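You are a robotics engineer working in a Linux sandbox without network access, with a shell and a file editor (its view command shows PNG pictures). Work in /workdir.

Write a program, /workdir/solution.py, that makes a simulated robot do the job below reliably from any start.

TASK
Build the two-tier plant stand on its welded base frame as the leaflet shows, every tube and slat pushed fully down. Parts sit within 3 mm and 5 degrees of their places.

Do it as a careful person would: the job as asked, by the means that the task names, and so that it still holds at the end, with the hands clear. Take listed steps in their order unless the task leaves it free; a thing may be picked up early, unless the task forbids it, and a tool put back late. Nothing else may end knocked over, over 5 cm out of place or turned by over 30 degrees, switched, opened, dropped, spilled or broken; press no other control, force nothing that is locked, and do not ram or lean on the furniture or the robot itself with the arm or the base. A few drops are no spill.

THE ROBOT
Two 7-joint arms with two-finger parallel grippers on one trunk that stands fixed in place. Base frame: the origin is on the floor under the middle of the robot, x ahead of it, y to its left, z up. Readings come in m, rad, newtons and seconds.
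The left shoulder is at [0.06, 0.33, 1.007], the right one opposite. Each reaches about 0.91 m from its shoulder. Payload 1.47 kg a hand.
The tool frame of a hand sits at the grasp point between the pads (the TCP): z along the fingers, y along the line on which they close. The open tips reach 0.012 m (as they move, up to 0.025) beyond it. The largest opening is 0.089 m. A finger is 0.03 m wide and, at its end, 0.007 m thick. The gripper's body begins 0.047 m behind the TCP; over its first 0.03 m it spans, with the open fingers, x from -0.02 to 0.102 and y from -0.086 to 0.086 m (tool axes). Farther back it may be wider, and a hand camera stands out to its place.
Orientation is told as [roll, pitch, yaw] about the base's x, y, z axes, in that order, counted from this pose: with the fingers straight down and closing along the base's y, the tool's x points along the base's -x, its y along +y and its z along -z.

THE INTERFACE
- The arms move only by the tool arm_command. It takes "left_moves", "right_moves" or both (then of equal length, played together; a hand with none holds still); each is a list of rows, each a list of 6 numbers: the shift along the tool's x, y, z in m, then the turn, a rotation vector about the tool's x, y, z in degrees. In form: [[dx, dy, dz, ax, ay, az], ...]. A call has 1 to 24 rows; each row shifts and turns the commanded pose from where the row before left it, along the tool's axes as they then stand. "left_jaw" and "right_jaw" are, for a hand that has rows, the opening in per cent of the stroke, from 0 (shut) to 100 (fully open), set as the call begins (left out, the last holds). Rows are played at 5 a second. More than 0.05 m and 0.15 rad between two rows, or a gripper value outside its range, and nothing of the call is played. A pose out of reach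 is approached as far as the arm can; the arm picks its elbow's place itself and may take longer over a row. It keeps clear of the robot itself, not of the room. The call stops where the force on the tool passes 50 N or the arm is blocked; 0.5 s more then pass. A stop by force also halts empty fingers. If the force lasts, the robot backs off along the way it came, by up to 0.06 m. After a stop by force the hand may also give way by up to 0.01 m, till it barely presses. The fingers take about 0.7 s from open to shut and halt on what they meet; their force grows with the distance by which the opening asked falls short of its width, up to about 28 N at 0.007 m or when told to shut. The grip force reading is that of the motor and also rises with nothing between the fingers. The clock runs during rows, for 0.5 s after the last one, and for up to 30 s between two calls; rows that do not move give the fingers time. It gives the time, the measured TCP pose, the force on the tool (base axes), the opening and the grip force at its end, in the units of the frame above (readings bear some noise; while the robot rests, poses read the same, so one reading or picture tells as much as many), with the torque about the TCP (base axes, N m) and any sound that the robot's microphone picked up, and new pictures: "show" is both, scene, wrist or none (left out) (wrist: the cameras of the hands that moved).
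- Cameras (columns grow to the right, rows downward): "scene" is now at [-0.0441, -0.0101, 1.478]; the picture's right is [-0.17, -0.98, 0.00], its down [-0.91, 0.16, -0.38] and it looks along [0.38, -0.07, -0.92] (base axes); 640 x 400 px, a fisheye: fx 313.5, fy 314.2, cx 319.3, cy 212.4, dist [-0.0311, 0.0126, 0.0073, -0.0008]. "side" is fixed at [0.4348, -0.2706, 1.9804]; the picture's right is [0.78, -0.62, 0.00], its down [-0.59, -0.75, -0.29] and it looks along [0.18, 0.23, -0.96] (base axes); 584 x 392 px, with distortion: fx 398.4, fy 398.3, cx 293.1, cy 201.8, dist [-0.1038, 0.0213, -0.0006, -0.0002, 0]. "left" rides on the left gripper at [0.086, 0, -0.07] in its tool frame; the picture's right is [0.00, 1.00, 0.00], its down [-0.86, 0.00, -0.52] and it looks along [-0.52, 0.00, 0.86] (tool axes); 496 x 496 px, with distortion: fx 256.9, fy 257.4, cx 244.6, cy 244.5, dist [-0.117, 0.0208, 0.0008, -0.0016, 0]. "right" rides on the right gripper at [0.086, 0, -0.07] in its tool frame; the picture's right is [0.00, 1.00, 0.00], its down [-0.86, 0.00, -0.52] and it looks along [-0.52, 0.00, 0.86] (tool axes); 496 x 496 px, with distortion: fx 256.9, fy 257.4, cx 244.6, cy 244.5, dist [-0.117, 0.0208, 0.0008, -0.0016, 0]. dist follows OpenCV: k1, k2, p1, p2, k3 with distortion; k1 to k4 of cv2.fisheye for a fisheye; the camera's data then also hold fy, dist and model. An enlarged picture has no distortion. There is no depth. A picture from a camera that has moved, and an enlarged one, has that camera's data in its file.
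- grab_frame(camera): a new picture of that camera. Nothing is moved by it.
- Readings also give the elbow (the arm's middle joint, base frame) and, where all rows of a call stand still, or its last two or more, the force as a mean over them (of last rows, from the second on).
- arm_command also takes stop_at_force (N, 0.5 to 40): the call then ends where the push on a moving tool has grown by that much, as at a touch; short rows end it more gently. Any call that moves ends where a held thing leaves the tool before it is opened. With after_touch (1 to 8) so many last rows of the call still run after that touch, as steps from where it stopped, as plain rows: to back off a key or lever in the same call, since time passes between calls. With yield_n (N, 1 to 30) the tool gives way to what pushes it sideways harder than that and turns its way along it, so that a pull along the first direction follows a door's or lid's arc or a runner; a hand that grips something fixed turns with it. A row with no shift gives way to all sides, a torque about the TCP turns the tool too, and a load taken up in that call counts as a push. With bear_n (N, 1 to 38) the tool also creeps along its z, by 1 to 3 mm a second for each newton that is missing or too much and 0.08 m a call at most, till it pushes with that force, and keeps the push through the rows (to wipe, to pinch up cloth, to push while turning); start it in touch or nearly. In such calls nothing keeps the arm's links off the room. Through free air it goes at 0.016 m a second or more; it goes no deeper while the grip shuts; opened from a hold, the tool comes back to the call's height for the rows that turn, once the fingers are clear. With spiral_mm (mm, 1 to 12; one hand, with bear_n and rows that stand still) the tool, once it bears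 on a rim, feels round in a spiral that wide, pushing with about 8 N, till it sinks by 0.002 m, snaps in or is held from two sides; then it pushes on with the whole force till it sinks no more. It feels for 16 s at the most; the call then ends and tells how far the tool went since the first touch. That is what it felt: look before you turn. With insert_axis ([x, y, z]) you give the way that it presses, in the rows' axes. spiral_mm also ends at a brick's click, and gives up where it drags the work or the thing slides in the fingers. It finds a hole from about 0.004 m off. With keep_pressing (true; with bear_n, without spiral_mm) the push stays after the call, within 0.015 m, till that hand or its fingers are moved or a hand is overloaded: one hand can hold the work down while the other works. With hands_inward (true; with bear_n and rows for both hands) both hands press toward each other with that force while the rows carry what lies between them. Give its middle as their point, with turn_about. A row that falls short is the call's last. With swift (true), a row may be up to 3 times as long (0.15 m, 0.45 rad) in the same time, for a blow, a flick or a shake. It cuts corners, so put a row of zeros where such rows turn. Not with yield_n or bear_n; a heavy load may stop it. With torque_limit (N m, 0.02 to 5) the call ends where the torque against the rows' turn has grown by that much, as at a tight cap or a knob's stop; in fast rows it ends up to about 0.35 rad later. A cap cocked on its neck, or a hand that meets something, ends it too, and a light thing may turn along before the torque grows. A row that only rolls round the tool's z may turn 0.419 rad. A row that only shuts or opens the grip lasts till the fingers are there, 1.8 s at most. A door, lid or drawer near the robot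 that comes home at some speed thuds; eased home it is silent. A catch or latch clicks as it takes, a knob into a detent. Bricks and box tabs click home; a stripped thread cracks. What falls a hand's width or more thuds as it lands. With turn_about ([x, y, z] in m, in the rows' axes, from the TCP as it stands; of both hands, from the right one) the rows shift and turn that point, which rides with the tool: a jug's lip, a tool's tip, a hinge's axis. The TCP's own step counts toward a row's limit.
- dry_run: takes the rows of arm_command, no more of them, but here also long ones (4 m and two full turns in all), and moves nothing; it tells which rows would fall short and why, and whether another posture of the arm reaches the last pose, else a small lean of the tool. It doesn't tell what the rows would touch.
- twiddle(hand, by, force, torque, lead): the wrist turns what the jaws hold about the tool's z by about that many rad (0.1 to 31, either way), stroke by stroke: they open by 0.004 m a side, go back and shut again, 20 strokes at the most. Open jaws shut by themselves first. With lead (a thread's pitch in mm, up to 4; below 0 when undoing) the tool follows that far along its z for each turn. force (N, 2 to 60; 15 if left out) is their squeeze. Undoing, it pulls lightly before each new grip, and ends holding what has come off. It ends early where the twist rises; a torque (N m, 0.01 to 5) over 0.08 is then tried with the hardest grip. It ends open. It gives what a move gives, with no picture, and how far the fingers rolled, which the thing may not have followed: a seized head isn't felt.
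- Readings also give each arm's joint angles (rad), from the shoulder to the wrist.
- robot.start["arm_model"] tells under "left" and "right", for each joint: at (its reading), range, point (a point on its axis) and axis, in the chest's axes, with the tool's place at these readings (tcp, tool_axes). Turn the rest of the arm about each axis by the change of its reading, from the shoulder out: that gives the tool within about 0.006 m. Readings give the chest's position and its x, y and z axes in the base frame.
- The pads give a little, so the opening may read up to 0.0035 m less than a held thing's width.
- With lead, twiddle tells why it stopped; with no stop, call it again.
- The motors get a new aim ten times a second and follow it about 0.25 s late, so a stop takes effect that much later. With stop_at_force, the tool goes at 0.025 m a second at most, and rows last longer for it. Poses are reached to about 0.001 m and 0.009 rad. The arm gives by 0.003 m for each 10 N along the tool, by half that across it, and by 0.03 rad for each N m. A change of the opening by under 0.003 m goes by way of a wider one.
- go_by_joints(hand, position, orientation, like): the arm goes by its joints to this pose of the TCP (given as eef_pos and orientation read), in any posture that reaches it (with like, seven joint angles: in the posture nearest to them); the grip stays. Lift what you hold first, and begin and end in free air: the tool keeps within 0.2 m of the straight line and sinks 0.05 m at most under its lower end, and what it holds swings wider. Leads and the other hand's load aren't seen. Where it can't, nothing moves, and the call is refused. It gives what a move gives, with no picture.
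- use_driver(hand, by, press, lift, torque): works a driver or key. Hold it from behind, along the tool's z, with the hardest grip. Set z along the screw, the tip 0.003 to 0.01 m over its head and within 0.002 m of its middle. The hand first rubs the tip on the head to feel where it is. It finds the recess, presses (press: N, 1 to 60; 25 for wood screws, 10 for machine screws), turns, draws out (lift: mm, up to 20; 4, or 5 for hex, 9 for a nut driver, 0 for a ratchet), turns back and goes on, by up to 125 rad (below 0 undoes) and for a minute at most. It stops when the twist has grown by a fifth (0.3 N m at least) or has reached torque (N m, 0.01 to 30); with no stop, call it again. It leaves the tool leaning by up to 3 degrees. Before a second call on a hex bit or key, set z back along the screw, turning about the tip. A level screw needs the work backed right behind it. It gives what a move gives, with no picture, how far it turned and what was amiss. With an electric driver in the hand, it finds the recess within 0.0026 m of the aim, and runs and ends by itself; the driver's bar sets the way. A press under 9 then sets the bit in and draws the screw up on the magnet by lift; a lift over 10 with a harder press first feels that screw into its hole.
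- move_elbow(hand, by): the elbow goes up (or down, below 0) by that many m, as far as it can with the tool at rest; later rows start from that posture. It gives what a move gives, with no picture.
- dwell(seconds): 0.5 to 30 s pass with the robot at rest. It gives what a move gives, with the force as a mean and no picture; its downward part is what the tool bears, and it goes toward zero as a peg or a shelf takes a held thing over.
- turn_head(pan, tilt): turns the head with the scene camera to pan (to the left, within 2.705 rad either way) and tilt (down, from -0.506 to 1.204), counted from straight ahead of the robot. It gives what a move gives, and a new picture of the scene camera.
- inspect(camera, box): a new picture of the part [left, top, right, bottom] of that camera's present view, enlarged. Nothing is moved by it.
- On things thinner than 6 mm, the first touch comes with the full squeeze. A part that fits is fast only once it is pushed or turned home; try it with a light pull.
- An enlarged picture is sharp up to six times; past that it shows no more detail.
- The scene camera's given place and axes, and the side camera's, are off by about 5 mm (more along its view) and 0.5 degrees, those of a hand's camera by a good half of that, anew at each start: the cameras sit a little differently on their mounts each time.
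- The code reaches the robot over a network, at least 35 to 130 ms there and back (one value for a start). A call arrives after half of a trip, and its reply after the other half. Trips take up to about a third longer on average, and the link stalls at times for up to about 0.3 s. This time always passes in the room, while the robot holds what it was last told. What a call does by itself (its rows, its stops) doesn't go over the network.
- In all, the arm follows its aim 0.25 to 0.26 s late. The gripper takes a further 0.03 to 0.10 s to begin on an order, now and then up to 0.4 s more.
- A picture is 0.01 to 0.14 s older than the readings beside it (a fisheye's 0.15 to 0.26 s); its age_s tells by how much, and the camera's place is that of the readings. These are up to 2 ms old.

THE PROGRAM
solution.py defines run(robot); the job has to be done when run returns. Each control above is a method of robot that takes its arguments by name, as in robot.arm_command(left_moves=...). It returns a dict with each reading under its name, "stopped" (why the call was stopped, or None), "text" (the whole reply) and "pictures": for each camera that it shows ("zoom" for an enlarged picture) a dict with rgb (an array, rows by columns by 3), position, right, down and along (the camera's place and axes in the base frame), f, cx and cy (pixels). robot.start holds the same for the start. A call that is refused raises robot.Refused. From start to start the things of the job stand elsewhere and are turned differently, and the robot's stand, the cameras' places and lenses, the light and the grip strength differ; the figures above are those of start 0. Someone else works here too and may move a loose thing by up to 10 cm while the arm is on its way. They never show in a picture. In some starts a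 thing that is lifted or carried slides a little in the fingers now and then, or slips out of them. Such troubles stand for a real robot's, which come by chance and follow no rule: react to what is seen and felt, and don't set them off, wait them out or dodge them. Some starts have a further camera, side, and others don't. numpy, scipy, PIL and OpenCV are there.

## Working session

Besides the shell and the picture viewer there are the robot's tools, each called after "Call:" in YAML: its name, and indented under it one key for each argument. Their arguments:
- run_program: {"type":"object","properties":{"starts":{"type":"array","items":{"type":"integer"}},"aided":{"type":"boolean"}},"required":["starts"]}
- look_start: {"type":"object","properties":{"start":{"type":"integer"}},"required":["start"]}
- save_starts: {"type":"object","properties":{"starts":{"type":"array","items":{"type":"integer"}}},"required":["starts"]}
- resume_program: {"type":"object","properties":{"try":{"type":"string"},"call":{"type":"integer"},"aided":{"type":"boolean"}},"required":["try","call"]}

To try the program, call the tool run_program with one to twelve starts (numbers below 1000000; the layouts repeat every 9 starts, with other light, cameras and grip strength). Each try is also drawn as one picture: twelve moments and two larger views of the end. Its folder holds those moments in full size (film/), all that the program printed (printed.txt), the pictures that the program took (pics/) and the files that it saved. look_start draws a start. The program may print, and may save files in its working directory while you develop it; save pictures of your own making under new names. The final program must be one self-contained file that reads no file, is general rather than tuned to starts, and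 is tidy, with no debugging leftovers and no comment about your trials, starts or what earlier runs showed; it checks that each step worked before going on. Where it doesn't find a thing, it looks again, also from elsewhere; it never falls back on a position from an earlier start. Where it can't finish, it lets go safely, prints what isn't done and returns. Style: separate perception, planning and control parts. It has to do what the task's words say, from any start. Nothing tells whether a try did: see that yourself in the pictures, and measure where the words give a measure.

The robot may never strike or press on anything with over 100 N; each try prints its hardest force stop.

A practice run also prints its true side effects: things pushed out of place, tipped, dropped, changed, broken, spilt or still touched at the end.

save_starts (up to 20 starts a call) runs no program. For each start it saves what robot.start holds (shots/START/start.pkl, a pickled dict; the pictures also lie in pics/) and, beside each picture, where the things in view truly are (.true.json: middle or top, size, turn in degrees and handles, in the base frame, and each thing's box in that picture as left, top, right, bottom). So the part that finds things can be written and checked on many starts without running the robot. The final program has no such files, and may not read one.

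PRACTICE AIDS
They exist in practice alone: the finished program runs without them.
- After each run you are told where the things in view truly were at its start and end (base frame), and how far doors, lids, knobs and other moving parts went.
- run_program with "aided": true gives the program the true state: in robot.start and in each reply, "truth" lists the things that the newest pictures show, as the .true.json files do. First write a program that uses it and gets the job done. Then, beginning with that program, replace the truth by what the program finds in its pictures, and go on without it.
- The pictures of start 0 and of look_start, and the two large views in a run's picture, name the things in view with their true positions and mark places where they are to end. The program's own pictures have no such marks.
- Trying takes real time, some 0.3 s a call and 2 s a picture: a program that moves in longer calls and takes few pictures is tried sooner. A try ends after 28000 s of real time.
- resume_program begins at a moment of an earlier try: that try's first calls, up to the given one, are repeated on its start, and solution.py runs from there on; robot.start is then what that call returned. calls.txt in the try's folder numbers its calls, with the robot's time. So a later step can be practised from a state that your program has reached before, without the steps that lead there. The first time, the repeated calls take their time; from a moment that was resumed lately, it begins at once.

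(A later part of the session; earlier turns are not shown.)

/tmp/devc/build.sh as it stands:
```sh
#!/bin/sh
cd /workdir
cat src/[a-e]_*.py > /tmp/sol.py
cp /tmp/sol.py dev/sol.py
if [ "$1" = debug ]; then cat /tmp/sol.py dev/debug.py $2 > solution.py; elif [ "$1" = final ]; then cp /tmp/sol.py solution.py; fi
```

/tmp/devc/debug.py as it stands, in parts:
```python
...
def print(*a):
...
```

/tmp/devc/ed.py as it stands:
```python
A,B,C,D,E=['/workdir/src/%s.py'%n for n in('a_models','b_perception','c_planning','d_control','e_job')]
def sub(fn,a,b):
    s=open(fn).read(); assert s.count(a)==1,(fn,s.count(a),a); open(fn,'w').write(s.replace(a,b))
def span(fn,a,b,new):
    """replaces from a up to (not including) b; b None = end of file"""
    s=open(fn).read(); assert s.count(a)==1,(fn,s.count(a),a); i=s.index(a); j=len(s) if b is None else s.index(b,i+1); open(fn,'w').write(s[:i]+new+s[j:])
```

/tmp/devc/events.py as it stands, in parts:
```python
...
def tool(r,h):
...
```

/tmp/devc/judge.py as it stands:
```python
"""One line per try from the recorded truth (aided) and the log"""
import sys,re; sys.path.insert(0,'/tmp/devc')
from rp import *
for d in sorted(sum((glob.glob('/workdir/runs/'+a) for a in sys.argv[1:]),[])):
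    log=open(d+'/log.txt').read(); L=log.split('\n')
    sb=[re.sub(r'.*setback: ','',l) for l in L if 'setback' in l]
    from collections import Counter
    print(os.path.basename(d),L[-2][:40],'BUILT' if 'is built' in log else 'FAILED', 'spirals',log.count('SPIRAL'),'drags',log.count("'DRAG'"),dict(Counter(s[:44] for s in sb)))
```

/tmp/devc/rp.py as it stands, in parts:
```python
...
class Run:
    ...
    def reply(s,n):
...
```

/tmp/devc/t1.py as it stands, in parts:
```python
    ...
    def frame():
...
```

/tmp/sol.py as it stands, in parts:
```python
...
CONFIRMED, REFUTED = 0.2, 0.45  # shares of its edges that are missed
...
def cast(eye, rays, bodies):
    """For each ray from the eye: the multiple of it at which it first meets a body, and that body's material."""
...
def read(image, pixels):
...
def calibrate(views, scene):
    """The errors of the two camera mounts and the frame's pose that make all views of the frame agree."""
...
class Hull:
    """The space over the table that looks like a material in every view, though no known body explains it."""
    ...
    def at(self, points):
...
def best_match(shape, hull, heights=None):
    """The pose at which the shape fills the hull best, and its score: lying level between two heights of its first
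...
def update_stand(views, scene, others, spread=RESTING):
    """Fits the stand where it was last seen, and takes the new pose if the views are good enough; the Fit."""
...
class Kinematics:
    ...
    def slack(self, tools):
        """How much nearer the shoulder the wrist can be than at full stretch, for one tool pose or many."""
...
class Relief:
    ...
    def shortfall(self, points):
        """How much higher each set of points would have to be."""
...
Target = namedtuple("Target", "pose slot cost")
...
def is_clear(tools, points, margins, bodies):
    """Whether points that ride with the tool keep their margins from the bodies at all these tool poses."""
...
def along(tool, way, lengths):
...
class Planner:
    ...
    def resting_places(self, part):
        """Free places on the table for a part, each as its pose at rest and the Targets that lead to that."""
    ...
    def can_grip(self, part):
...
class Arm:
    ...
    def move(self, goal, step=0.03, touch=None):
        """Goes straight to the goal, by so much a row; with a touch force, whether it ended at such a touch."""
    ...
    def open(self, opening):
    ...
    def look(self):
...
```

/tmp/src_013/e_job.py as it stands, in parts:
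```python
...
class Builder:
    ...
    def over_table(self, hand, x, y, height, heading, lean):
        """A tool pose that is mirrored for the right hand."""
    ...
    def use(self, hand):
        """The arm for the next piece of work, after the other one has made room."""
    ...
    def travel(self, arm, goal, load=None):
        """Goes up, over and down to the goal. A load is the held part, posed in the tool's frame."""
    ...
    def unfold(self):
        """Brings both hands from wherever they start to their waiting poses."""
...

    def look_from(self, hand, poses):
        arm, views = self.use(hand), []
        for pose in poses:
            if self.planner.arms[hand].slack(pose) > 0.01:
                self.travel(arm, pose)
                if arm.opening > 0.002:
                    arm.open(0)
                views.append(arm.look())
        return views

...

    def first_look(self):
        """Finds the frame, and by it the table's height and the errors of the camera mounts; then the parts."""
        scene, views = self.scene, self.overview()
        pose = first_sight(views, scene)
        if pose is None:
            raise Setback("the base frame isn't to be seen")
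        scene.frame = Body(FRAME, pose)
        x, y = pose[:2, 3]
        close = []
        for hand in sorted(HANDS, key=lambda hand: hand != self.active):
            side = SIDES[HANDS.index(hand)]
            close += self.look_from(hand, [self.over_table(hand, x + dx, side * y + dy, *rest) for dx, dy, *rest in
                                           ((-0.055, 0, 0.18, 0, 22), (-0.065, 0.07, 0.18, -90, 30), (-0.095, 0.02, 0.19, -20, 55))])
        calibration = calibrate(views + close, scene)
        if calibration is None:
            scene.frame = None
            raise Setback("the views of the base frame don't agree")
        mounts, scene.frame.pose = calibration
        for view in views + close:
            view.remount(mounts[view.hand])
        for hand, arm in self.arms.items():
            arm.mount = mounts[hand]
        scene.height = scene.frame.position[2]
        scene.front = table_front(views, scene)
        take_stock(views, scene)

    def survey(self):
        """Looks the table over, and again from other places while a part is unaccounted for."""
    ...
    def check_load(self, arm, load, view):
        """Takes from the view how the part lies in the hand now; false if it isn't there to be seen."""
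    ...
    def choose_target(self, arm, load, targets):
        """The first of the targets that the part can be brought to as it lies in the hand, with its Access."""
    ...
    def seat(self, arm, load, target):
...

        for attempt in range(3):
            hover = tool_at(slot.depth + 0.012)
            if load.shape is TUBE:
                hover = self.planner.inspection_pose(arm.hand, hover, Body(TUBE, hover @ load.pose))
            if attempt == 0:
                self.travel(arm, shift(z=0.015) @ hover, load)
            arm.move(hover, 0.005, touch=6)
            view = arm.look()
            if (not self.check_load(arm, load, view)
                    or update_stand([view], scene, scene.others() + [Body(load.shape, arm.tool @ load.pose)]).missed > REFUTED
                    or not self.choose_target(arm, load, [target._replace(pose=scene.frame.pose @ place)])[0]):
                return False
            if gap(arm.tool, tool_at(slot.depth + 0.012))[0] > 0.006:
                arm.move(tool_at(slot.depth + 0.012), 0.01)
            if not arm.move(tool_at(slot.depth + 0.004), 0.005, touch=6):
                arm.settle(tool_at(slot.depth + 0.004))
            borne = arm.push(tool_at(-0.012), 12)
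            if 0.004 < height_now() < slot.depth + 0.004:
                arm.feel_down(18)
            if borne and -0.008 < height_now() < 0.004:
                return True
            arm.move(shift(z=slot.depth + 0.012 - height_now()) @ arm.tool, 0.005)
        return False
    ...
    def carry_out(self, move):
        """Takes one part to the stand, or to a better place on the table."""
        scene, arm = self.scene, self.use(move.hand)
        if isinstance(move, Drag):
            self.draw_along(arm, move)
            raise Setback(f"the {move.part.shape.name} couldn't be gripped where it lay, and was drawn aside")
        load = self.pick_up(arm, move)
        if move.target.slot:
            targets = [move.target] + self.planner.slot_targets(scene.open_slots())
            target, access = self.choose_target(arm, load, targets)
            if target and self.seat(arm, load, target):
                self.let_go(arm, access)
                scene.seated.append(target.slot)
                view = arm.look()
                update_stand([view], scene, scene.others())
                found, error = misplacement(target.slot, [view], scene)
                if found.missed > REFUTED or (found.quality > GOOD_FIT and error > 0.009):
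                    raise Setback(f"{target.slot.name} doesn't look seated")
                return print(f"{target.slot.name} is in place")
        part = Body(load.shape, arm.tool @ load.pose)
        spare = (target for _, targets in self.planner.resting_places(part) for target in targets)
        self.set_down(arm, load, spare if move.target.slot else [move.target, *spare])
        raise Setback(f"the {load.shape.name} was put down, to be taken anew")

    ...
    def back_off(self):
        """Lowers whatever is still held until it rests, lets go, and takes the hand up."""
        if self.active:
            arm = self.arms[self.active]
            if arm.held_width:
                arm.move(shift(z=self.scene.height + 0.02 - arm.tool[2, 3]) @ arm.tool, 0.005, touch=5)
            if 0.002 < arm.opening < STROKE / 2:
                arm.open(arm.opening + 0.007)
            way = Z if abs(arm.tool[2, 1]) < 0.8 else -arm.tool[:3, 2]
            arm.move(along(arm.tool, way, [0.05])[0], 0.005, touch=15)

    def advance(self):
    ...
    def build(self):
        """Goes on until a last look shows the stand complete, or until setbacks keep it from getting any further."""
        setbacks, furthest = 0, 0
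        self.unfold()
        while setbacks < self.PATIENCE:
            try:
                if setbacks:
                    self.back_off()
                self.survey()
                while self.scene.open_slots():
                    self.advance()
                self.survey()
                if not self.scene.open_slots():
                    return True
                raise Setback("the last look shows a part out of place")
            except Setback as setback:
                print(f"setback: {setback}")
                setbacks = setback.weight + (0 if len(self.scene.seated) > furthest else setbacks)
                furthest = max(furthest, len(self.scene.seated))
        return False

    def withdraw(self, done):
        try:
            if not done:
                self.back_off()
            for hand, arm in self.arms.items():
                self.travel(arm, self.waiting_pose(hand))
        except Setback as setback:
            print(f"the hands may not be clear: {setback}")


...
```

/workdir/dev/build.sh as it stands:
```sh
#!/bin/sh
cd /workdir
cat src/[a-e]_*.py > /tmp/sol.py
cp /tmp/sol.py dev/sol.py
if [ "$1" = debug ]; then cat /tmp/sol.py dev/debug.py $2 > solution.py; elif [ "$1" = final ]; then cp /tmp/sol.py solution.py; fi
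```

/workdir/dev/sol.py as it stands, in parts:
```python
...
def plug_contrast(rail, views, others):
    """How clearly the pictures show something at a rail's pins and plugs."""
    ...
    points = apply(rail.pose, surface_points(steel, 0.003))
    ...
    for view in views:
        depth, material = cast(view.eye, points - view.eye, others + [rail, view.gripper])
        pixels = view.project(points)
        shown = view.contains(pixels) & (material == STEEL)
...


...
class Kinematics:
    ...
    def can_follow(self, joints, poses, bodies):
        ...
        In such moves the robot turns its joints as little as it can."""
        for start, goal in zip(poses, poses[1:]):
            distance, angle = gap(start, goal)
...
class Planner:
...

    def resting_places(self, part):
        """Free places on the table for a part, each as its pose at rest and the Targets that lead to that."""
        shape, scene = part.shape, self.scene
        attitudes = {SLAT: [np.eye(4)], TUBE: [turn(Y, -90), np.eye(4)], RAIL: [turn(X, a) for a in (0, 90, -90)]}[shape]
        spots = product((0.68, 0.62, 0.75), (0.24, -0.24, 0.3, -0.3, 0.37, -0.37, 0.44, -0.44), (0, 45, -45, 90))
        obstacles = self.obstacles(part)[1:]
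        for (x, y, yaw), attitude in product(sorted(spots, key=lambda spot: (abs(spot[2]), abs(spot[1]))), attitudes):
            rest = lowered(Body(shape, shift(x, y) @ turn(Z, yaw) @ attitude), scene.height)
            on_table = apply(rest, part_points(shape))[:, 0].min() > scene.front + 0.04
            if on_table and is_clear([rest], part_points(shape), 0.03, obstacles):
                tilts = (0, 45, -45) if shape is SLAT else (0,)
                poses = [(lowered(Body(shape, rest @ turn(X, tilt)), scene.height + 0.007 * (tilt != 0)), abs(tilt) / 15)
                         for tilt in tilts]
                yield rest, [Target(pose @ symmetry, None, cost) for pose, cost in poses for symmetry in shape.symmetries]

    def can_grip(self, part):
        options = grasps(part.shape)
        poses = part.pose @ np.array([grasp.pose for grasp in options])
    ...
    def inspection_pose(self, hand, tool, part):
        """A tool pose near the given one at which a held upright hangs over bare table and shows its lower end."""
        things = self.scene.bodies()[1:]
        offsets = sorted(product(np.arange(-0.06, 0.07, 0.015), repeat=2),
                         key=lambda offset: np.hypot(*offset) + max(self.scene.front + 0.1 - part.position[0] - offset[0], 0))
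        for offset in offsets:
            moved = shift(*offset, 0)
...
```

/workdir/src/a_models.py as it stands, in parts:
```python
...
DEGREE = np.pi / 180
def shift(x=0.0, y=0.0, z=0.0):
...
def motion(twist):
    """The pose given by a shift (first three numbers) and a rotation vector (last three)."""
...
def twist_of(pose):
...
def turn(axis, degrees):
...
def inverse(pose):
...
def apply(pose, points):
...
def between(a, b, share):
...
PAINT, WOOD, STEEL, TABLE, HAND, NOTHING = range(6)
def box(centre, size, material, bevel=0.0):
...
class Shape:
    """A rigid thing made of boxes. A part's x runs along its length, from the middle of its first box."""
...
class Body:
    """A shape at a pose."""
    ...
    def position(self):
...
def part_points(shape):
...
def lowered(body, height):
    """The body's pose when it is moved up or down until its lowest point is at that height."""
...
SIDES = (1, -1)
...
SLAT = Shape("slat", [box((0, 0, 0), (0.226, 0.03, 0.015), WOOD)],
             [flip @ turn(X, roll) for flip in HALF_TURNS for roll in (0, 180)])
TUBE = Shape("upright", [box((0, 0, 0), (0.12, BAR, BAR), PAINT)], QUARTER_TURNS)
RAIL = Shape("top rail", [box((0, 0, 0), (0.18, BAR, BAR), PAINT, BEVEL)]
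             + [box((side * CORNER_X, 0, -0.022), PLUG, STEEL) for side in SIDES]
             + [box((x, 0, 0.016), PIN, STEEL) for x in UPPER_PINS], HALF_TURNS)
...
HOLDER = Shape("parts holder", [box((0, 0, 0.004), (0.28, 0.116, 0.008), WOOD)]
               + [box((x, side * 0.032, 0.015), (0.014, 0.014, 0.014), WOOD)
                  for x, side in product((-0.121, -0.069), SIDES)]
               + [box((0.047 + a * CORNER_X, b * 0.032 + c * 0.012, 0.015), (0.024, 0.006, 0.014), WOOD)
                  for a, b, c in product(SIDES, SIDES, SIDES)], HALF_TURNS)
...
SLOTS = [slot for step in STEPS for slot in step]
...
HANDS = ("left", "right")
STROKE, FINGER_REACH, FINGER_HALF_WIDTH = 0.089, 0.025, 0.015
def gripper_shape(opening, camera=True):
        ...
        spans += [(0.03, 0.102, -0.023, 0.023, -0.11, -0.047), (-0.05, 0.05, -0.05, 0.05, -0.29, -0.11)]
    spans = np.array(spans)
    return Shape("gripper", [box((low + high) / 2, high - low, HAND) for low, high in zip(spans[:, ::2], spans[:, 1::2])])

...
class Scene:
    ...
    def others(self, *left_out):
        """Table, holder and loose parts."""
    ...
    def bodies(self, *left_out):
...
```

```bash
cd /workdir && dev/build.sh && awk 'length>120{print FILENAME":"FNR": "$0}' src/*.py; python -m pyflakes dev/sol.py 2>&1 | head; python - <<'E'
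import ast,re
s=open('/workdir/dev/sol.py').read(); t=ast.parse(s)
names=set()
for n in ast.walk(t):
    if isinstance(n,(ast.FunctionDef,ast.ClassDef)): names.add(n.name)
    elif isinstance(n,ast.Name) and isinstance(n.ctx,ast.Store): names.add(n.id)
    elif isinstance(n,ast.alias): names.add((n.asname or n.name))
    elif isinstance(n,ast.Attribute) and isinstance(n.ctx,ast.Store): names.add(n.attr)
print([n for n in names if len(re.findall(r'\b'+re.escape(n)+r'\b',s))<2])
for f in ast.walk(t):
    if isinstance(f,ast.FunctionDef):
        st={n.id for n in ast.walk(f) if isinstance(n,ast.Name) and isinstance(n.ctx,ast.Store)}|{a.arg for a in f.args.args}; ld={n.id for n in ast.walk(f) if isinstance(n,ast.Name) and isinstance(n.ctx,ast.Load)}
        if st-ld-{'_','self'}: print(f.name,st-ld-{'_'})
E
```

```text
src/a_models.py:216:     return Shape("gripper", [box((low + high) / 2, high - low, HAND) for low, high in zip(spans[:, ::2], spans[:, 1::2])])
src/b_perception.py:265:         return dict(zip(HANDS, numbers[:12].reshape(2, 6))), scene.frame.pose @ motion(np.r_[numbers[12:15], 0, 0, numbers[15]])
src/b_perception.py:299:                 counts = (vote[row, column] >= 0) & (np.linalg.norm(points[alive] - view.eye, axis=1) < depth[row, column])
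src/b_perception.py:348:         return (hull.at(places[:, None] + inside @ turned.T).mean(1) - hull.at(places[:, None] + outside @ turned.T).mean(1))
src/b_perception.py:499:         pose, score = best_match(HOLDER, Hull(WOOD, views, scene, scene.bodies()), scene.height + np.array([0.002, 0.01]))
src/c_planning.py:147:         cost = abs(lean - usual) / 40 + abs(offset - offsets[0]) / 0.03 + np.interp(overlap, [-0.007, -0.002, 0], [2.5, 0.3, 0])
src/c_planning.py:308:         attitudes = {SLAT: [np.eye(4)], TUBE: [turn(Y, -90), np.eye(4)], RAIL: [turn(X, a) for a in (0, 90, -90)]}[shape]
src/c_planning.py:316:                 poses = [(lowered(Body(shape, rest @ turn(X, tilt)), scene.height + 0.007 * (tilt != 0)), abs(tilt) / 15)
src/c_planning.py:318:                 yield rest, [Target(pose @ symmetry, None, cost) for pose, cost in poses for symmetry in shape.symmetries]
src/c_planning.py:501:         if load and any(relief.shortfall(apply(between(up, over, share), points)) > 0.01 for share in np.linspace(0, 1, 9)):
src/c_planning.py:509:                          key=lambda offset: np.hypot(*offset) + max(self.scene.front + 0.1 - part.position[0] - offset[0], 0))
src/c_planning.py:529:             options.append((goal, [body for body in self.scene.others()[1:] if not is_clear(path, points, 0.008, [body])]))
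src/d_control.py:28:         self.tool[:3, :3] = Rotation.from_euler("xyz", reply[f"{self.hand}_orientation"]).as_matrix() @ self.FINGERS_DOWN
src/d_control.py:57:         rows = [(twist_of(inverse(a) @ b) / [1, 1, 1, DEGREE, DEGREE, DEGREE]).tolist() for a, b in zip(poses, poses[1:])]
src/e_job.py:75:                 for view in self.look_from(hand, [self.over_table(hand, x + dx, y + dy, *rest) for x, y, *rest in spots])]
src/e_job.py:89:                                            ((-0.055, 0, 0.18, 0, 22), (-0.065, 0.07, 0.18, -90, 30), (-0.095, 0.02, 0.19, -20, 55))])
src/e_job.py:166:         load = Body(part.shape, inverse(move.grasp.pose @ motion(twist_of(inverse(tool) @ arm.tool) * [1, 0, 1, 0, 1, 0])))
src/e_job.py:211:                     or update_stand([view], scene, scene.others() + [Body(load.shape, arm.tool @ load.pose)]).missed > REFUTED
src/e_job.py:342:         print("not done:", ", ".join(slot.name for slot in SLOTS if slot not in builder.scene.seated) or "the last check")
python3.13: No module named pyflakes
['run']
plug_contrast {'depth'}
```

View /workdir/runs/013_start27/film.png

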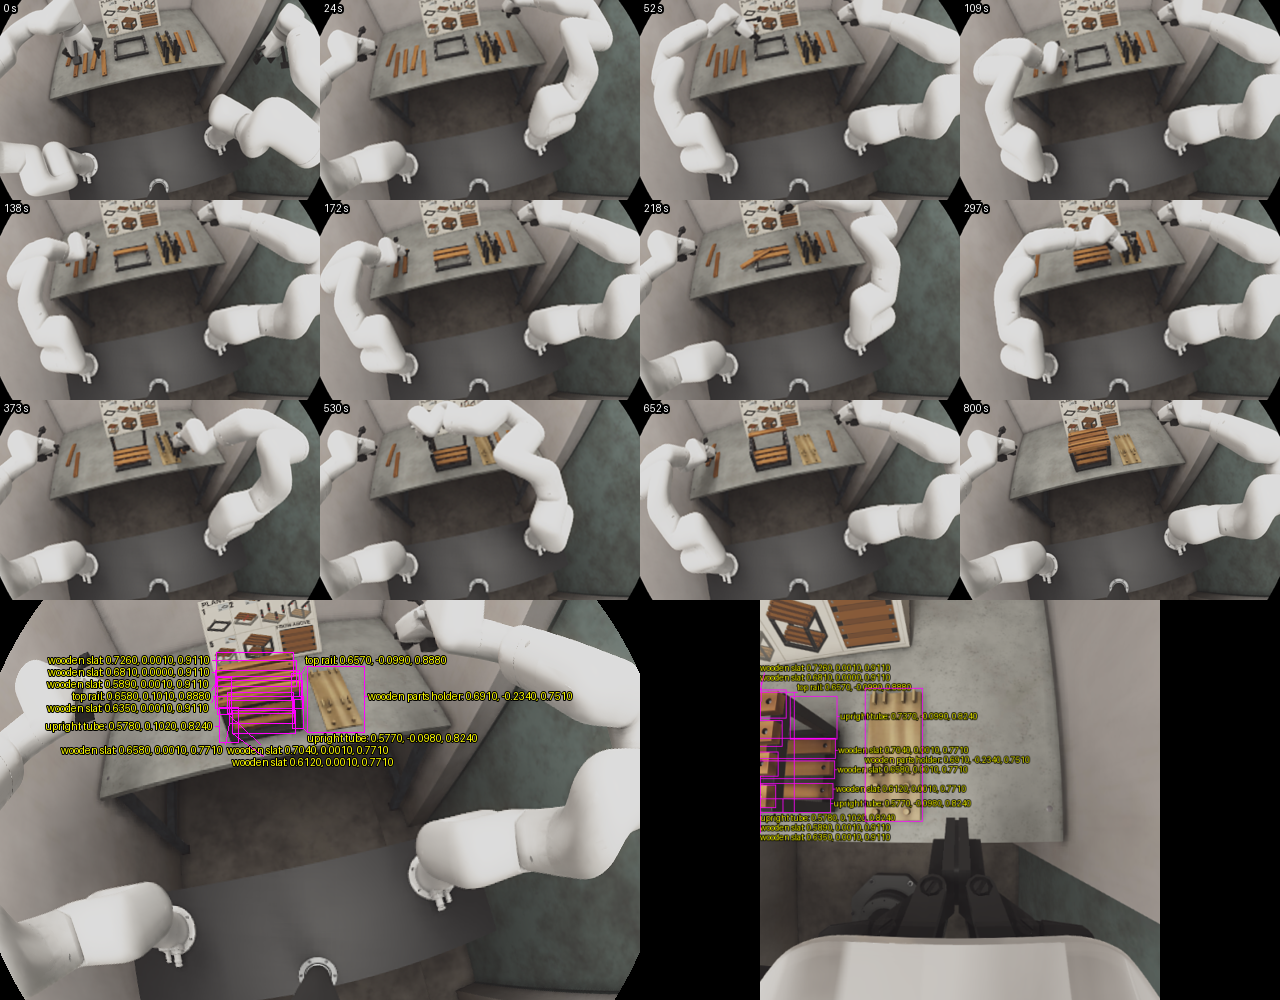

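View /workdir/start0/pics/000_side.png

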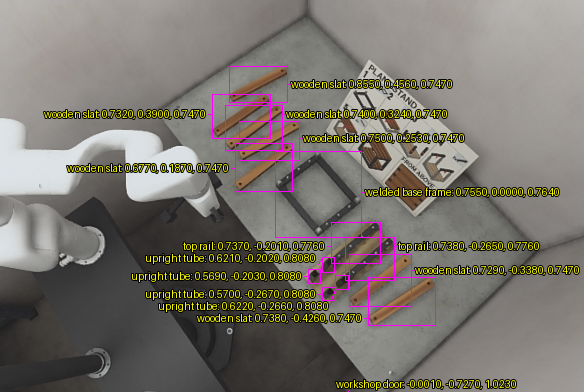

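```bash
cd /workdir && python - <<'E'
import sys; sys.path.insert(0,'dev')
from ed import *
sub(A,'''    spans = np.array(spans)
    return Shape("gripper", [box((low + high) / 2, high - low, HAND) for low, high in zip(spans[:, ::2], spans[:, 1::2])])''',
'''    corners = [(np.array(span[::2]), np.array(span[1::2])) for span in spans]
    return Shape("gripper", [box((low + high) / 2, high - low, HAND) for low, high in corners])''')
sub(B,'''        return dict(zip(HANDS, numbers[:12].reshape(2, 6))), scene.frame.pose @ motion(np.r_[numbers[12:15], 0, 0, numbers[15]])
''','''        mounts = dict(zip(HANDS, numbers[:12].reshape(2, 6)))
        return mounts, scene.frame.pose @ motion(np.r_[numbers[12:15], 0, 0, numbers[15]])
''')
sub(B,'''                counts = (vote[row, column] >= 0) & (np.linalg.norm(points[alive] - view.eye, axis=1) < depth[row, column])
''','''                in_sight = np.linalg.norm(points[alive] - view.eye, axis=1) < depth[row, column]
                counts = in_sight & (vote[row, column] >= 0)
''')
sub(B,'''        return (hull.at(places[:, None] + inside @ turned.T).mean(1) - hull.at(places[:, None] + outside @ turned.T).mean(1))
''','''        filled, spilled = (hull.at(places[:, None] + points @ turned.T).mean(1) for points in (inside, outside))
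        return filled - spilled
''')
sub(B,'''        pose, score = best_match(HOLDER, Hull(WOOD, views, scene, scene.bodies()), scene.height + np.array([0.002, 0.01]))
''','''        hull = Hull(WOOD, views, scene, scene.bodies())
        pose, score = best_match(HOLDER, hull, scene.height + np.array([0.002, 0.01]))
''')
sub(B,'''        depth, material = cast(view.eye, points - view.eye, others + [rail, view.gripper])
''','''        _, material = cast(view.eye, points - view.eye, others + [rail, view.gripper])
''')
sub(C,'''        cost = abs(lean - usual) / 40 + abs(offset - offsets[0]) / 0.03 + np.interp(overlap, [-0.007, -0.002, 0], [2.5, 0.3, 0])
''','''        shallowness = np.interp(overlap, [-0.007, -0.002, 0], [2.5, 0.3, 0])
        cost = abs(lean - usual) / 40 + abs(offset - offsets[0]) / 0.03 + shallowness
''')
span(C,'    def resting_places(self','    def can_grip(','''    def resting_places(self, part):
        """Free places on the table for a part, each as its pose at rest and the Targets that lead to that. A slat
        that is let go at a tilt falls flat."""
        shape, scene = part.shape, self.scene
        attitudes = {SLAT: [np.eye(4)], TUBE: [turn(Y, -90), np.eye(4)], RAIL: [turn(X, a) for a in (0, 90, -90)]}
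        releases = [(0, 0.0, 0)] + [(45, 0.007, 3), (-45, 0.007, 3)] * (shape is SLAT)
        spots = product((0.68, 0.62, 0.75), (0.24, -0.24, 0.3, -0.3, 0.37, -0.37, 0.44, -0.44), (0, 45, -45, 90))
        spots = sorted(spots, key=lambda spot: (abs(spot[2]), abs(spot[1])))
        obstacles = self.obstacles(part)[1:]
        for (x, y, yaw), attitude in product(spots, attitudes[shape]):
            rest = lowered(Body(shape, shift(x, y) @ turn(Z, yaw) @ attitude), scene.height)
            on_table = apply(rest, part_points(shape))[:, 0].min() > scene.front + 0.04
            if on_table and is_clear([rest], part_points(shape), 0.03, obstacles):
                yield rest, [Target(lowered(Body(shape, rest @ turn(X, tilt)), scene.height + height) @ alike, None, cost)
                             for tilt, height, cost in releases for alike in shape.symmetries]

''')
sub(C,'''                yield rest, [Target(lowered(Body(shape, rest @ turn(X, tilt)), scene.height + height) @ alike, None, cost)
                             for tilt, height, cost in releases for alike in shape.symmetries]
''','''                poses = [(lowered(Body(shape, rest @ turn(X, tilt)), scene.height + height), cost)
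                         for tilt, height, cost in releases]
                yield rest, [Target(pose @ alike, None, cost) for pose, cost in poses for alike in shape.symmetries]
''')
sub(C,'''        if load and any(relief.shortfall(apply(between(up, over, share), points)) > 0.01 for share in np.linspace(0, 1, 9)):
''','''        passing = (apply(between(up, over, share), points) for share in np.linspace(0, 1, 9))
        if load and max(map(relief.shortfall, passing)) > 0.01:
''')
sub(C,'''        things = self.scene.bodies()[1:]
        offsets = sorted(product(np.arange(-0.06, 0.07, 0.015), repeat=2),
                         key=lambda offset: np.hypot(*offset) + max(self.scene.front + 0.1 - part.position[0] - offset[0], 0))
''','''        things, inward = self.scene.bodies()[1:], self.scene.front + 0.1 - part.position[0]
        offsets = sorted(product(np.arange(-0.06, 0.07, 0.015), repeat=2),
                         key=lambda offset: np.hypot(*offset) + max(inward - offset[0], 0))
''')
sub(C,'''            options.append((goal, [body for body in self.scene.others()[1:] if not is_clear(path, points, 0.008, [body])]))
''','''            in_the_way = [body for body in self.scene.others()[1:] if not is_clear(path, points, 0.008, [body])]
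            options.append((goal, in_the_way))
''')
sub(D,'''        self.tool[:3, :3] = Rotation.from_euler("xyz", reply[f"{self.hand}_orientation"]).as_matrix() @ self.FINGERS_DOWN
''','''        orientation = Rotation.from_euler("xyz", reply[f"{self.hand}_orientation"])
        self.tool[:3, :3] = orientation.as_matrix() @ self.FINGERS_DOWN
''')
sub(D,'''        rows = [(twist_of(inverse(a) @ b) / [1, 1, 1, DEGREE, DEGREE, DEGREE]).tolist() for a, b in zip(poses, poses[1:])]
''','''        rows = [(twist_of(inverse(a) @ b) / [1, 1, 1, DEGREE, DEGREE, DEGREE]).tolist() for a, b in pairwise(poses)]
''')
sub(C,'for start, goal in zip(poses, poses[1:]):','for start, goal in pairwise(poses):')
span(E,'    def look_from(self','    def first_look(','''    def look_from(self, spots):
        """A view of each hand from each of the spots, which are given for a hand as for over_table."""
        views = []
        for hand in sorted(HANDS, key=lambda hand: hand != self.active):
            arm = self.use(hand)
            for pose in (self.over_table(hand, *spot) for spot in spots[hand]):
                if self.planner.arms[hand].slack(pose) > 0.01:
                    self.travel(arm, pose)
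                    if arm.opening > 0.002:
                        arm.open(0)
                    views.append(arm.look())
        return views

    def overview(self):
        """Views of the whole table, from other places each time."""
        dx, dy = ((0, 0), (0.03, -0.04), (-0.03, 0.03), (0.04, 0.03), (-0.02, -0.05))[self.surveys % 5]
        spots = [(0.56, 0.33, 0.29, 0, 35), (0.7, 0.36, 0.26, 0, 25), (0.6, 0.12, 0.29, 0, 35)]
        if self.scene.seated:
            spots[2:] = [(0.72, 0.14, 0.28, -20, 30), (0.54, 0.08, 0.27, 0, 45)]
        self.surveys += 1
        return self.look_from({hand: [(x + dx, y + dy, *rest) for x, y, *rest in spots] for hand in HANDS})

    def close_views(self, body):
        x, y = body.position[:2]
        spots = (-0.055, 0, 0.18, 0, 22), (-0.065, 0.07, 0.18, -90, 30), (-0.095, 0.02, 0.19, -20, 55)
        return self.look_from({hand: [(x + dx, side * y + dy, *rest) for dx, dy, *rest in spots]
                               for hand, side in zip(HANDS, SIDES)})

''')
span(E,'        x, y = pose[:2, 3]\n','        calibration = calibrate(','''        close = self.close_views(scene.frame)
''')
sub(E,'''        load = Body(part.shape, inverse(move.grasp.pose @ motion(twist_of(inverse(tool) @ arm.tool) * [1, 0, 1, 0, 1, 0])))
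''','''        off_the_mark = motion(twist_of(inverse(tool) @ arm.tool) * [1, 0, 1, 0, 1, 0])
        load = Body(part.shape, inverse(move.grasp.pose @ off_the_mark))
''')
sub(E,'''            view = arm.look()
            if (not self.check_load(arm, load, view)
                    or update_stand([view], scene, scene.others() + [Body(load.shape, arm.tool @ load.pose)]).missed > REFUTED
                    or not self.choose_target(arm, load, [target._replace(pose=scene.frame.pose @ place)])[0]):
                return False
''','''            view = arm.look()
            if not self.check_load(arm, load, view):
                return False
            stand = update_stand([view], scene, scene.others() + [Body(load.shape, arm.tool @ load.pose)])
            target = target._replace(pose=scene.frame.pose @ place)
            if stand.missed > REFUTED or not self.choose_target(arm, load, [target])[0]:
                return False
''')
sub(E,'''        print("not done:", ", ".join(slot.name for slot in SLOTS if slot not in builder.scene.seated) or "the last check")''',
'''        left = [slot.name for slot in SLOTS if slot not in builder.scene.seated]
        print("not done:", ", ".join(left) or "the last check")''')
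sub(E,'''        self.unfold()
        while setbacks < self.PATIENCE:
            try:
                if setbacks:
                    self.back_off()
                self.survey()
''','''        while setbacks < self.PATIENCE:
            try:
                if self.active:
                    self.back_off()
                else:
                    self.unfold()
                self.survey()
''')
sub(E,'''        if self.active:
            arm = self.arms[self.active]
            if arm.held_width:
                arm.move(shift(z=self.scene.height + 0.02 - arm.tool[2, 3]) @ arm.tool, 0.005, touch=5)
            if 0.002 < arm.opening < STROKE / 2:
                arm.open(arm.opening + 0.007)
            way = Z if abs(arm.tool[2, 1]) < 0.8 else -arm.tool[:3, 2]
            arm.move(along(arm.tool, way, [0.05])[0], 0.005, touch=15)
''','''        arm = self.arms[self.active]
        if arm.held_width:
            arm.move(shift(z=self.scene.height + 0.02 - arm.tool[2, 3]) @ arm.tool, 0.005, touch=5)
        if 0.002 < arm.opening < STROKE / 2:
            arm.open(arm.opening + 0.007)
        way = Z if abs(arm.tool[2, 1]) < 0.8 else -arm.tool[:3, 2]
        arm.move(along(arm.tool, way, [0.05])[0], 0.005, touch=15)
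''')
sub(E,'''            if not done:
                self.back_off()''','''            if self.active and not done:
                self.back_off()''')
sub(E,'''                return print(f"{target.slot.name} is in place")
''','''                print(f"{target.slot.name} is in place")
                return
''')
E
dev/build.sh; awk 'length>120{print FILENAME":"FNR": "$0}' src/*.py; cat dev/judge.py; sed -n '/def carry_out/,/def attempt/p' src/e_job.py
```

```text
"""One line per try from the recorded truth (aided) and the log"""
import sys,re; sys.path.insert(0,'/workdir/dev')
from rp import *
for d in sorted(sum((glob.glob('/workdir/runs/'+a) for a in sys.argv[1:]),[])):
    log=open(d+'/log.txt').read(); L=log.split('\n')
    sb=[re.sub(r'.*setback: ','',l) for l in L if 'setback' in l]
    from collections import Counter
    print(os.path.basename(d),L[-2][:40],'BUILT' if 'is built' in log else 'FAILED', 'spirals',log.count('SPIRAL'),'drags',log.count("'DRAG'"),dict(Counter(s[:44] for s in sb)))
    def carry_out(self, move):
        """Takes one part to the stand, or to a better place on the table."""
        scene, arm = self.scene, self.use(move.hand)
        if isinstance(move, Drag):
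            self.draw_along(arm, move)
            raise Setback(f"the {move.part.shape.name} couldn't be gripped where it lay, and was drawn aside")
        load = self.pick_up(arm, move)
        if move.target.slot:
            targets = [move.target] + self.planner.slot_targets(scene.open_slots())
            target, access = self.choose_target(arm, load, targets)
            if target and self.seat(arm, load, target):
                self.let_go(arm, access)
                scene.seated.append(target.slot)
                view = arm.look()
                update_stand([view], scene, scene.others())
                found, error = misplacement(target.slot, [view], scene)
                if found.missed > REFUTED or (found.quality > GOOD_FIT and error > 0.009):
                    raise Setback(f"{target.slot.name} doesn't look seated")
                print(f"{target.slot.name} is in place")
                return
        part = Body(load.shape, arm.tool @ load.pose)
        spare = (target for _, targets in self.planner.resting_places(part) for target in targets)
        self.set_down(arm, load, spare if move.target.slot else [move.target, *spare])
        raise Setback(f"the {load.shape.name} was put down, to be taken anew")

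    def attempt(self, move):
```

```bash
cd /workdir && dev/build.sh debug && cp -r src /tmp/src_014
```

```text
(no output)
```

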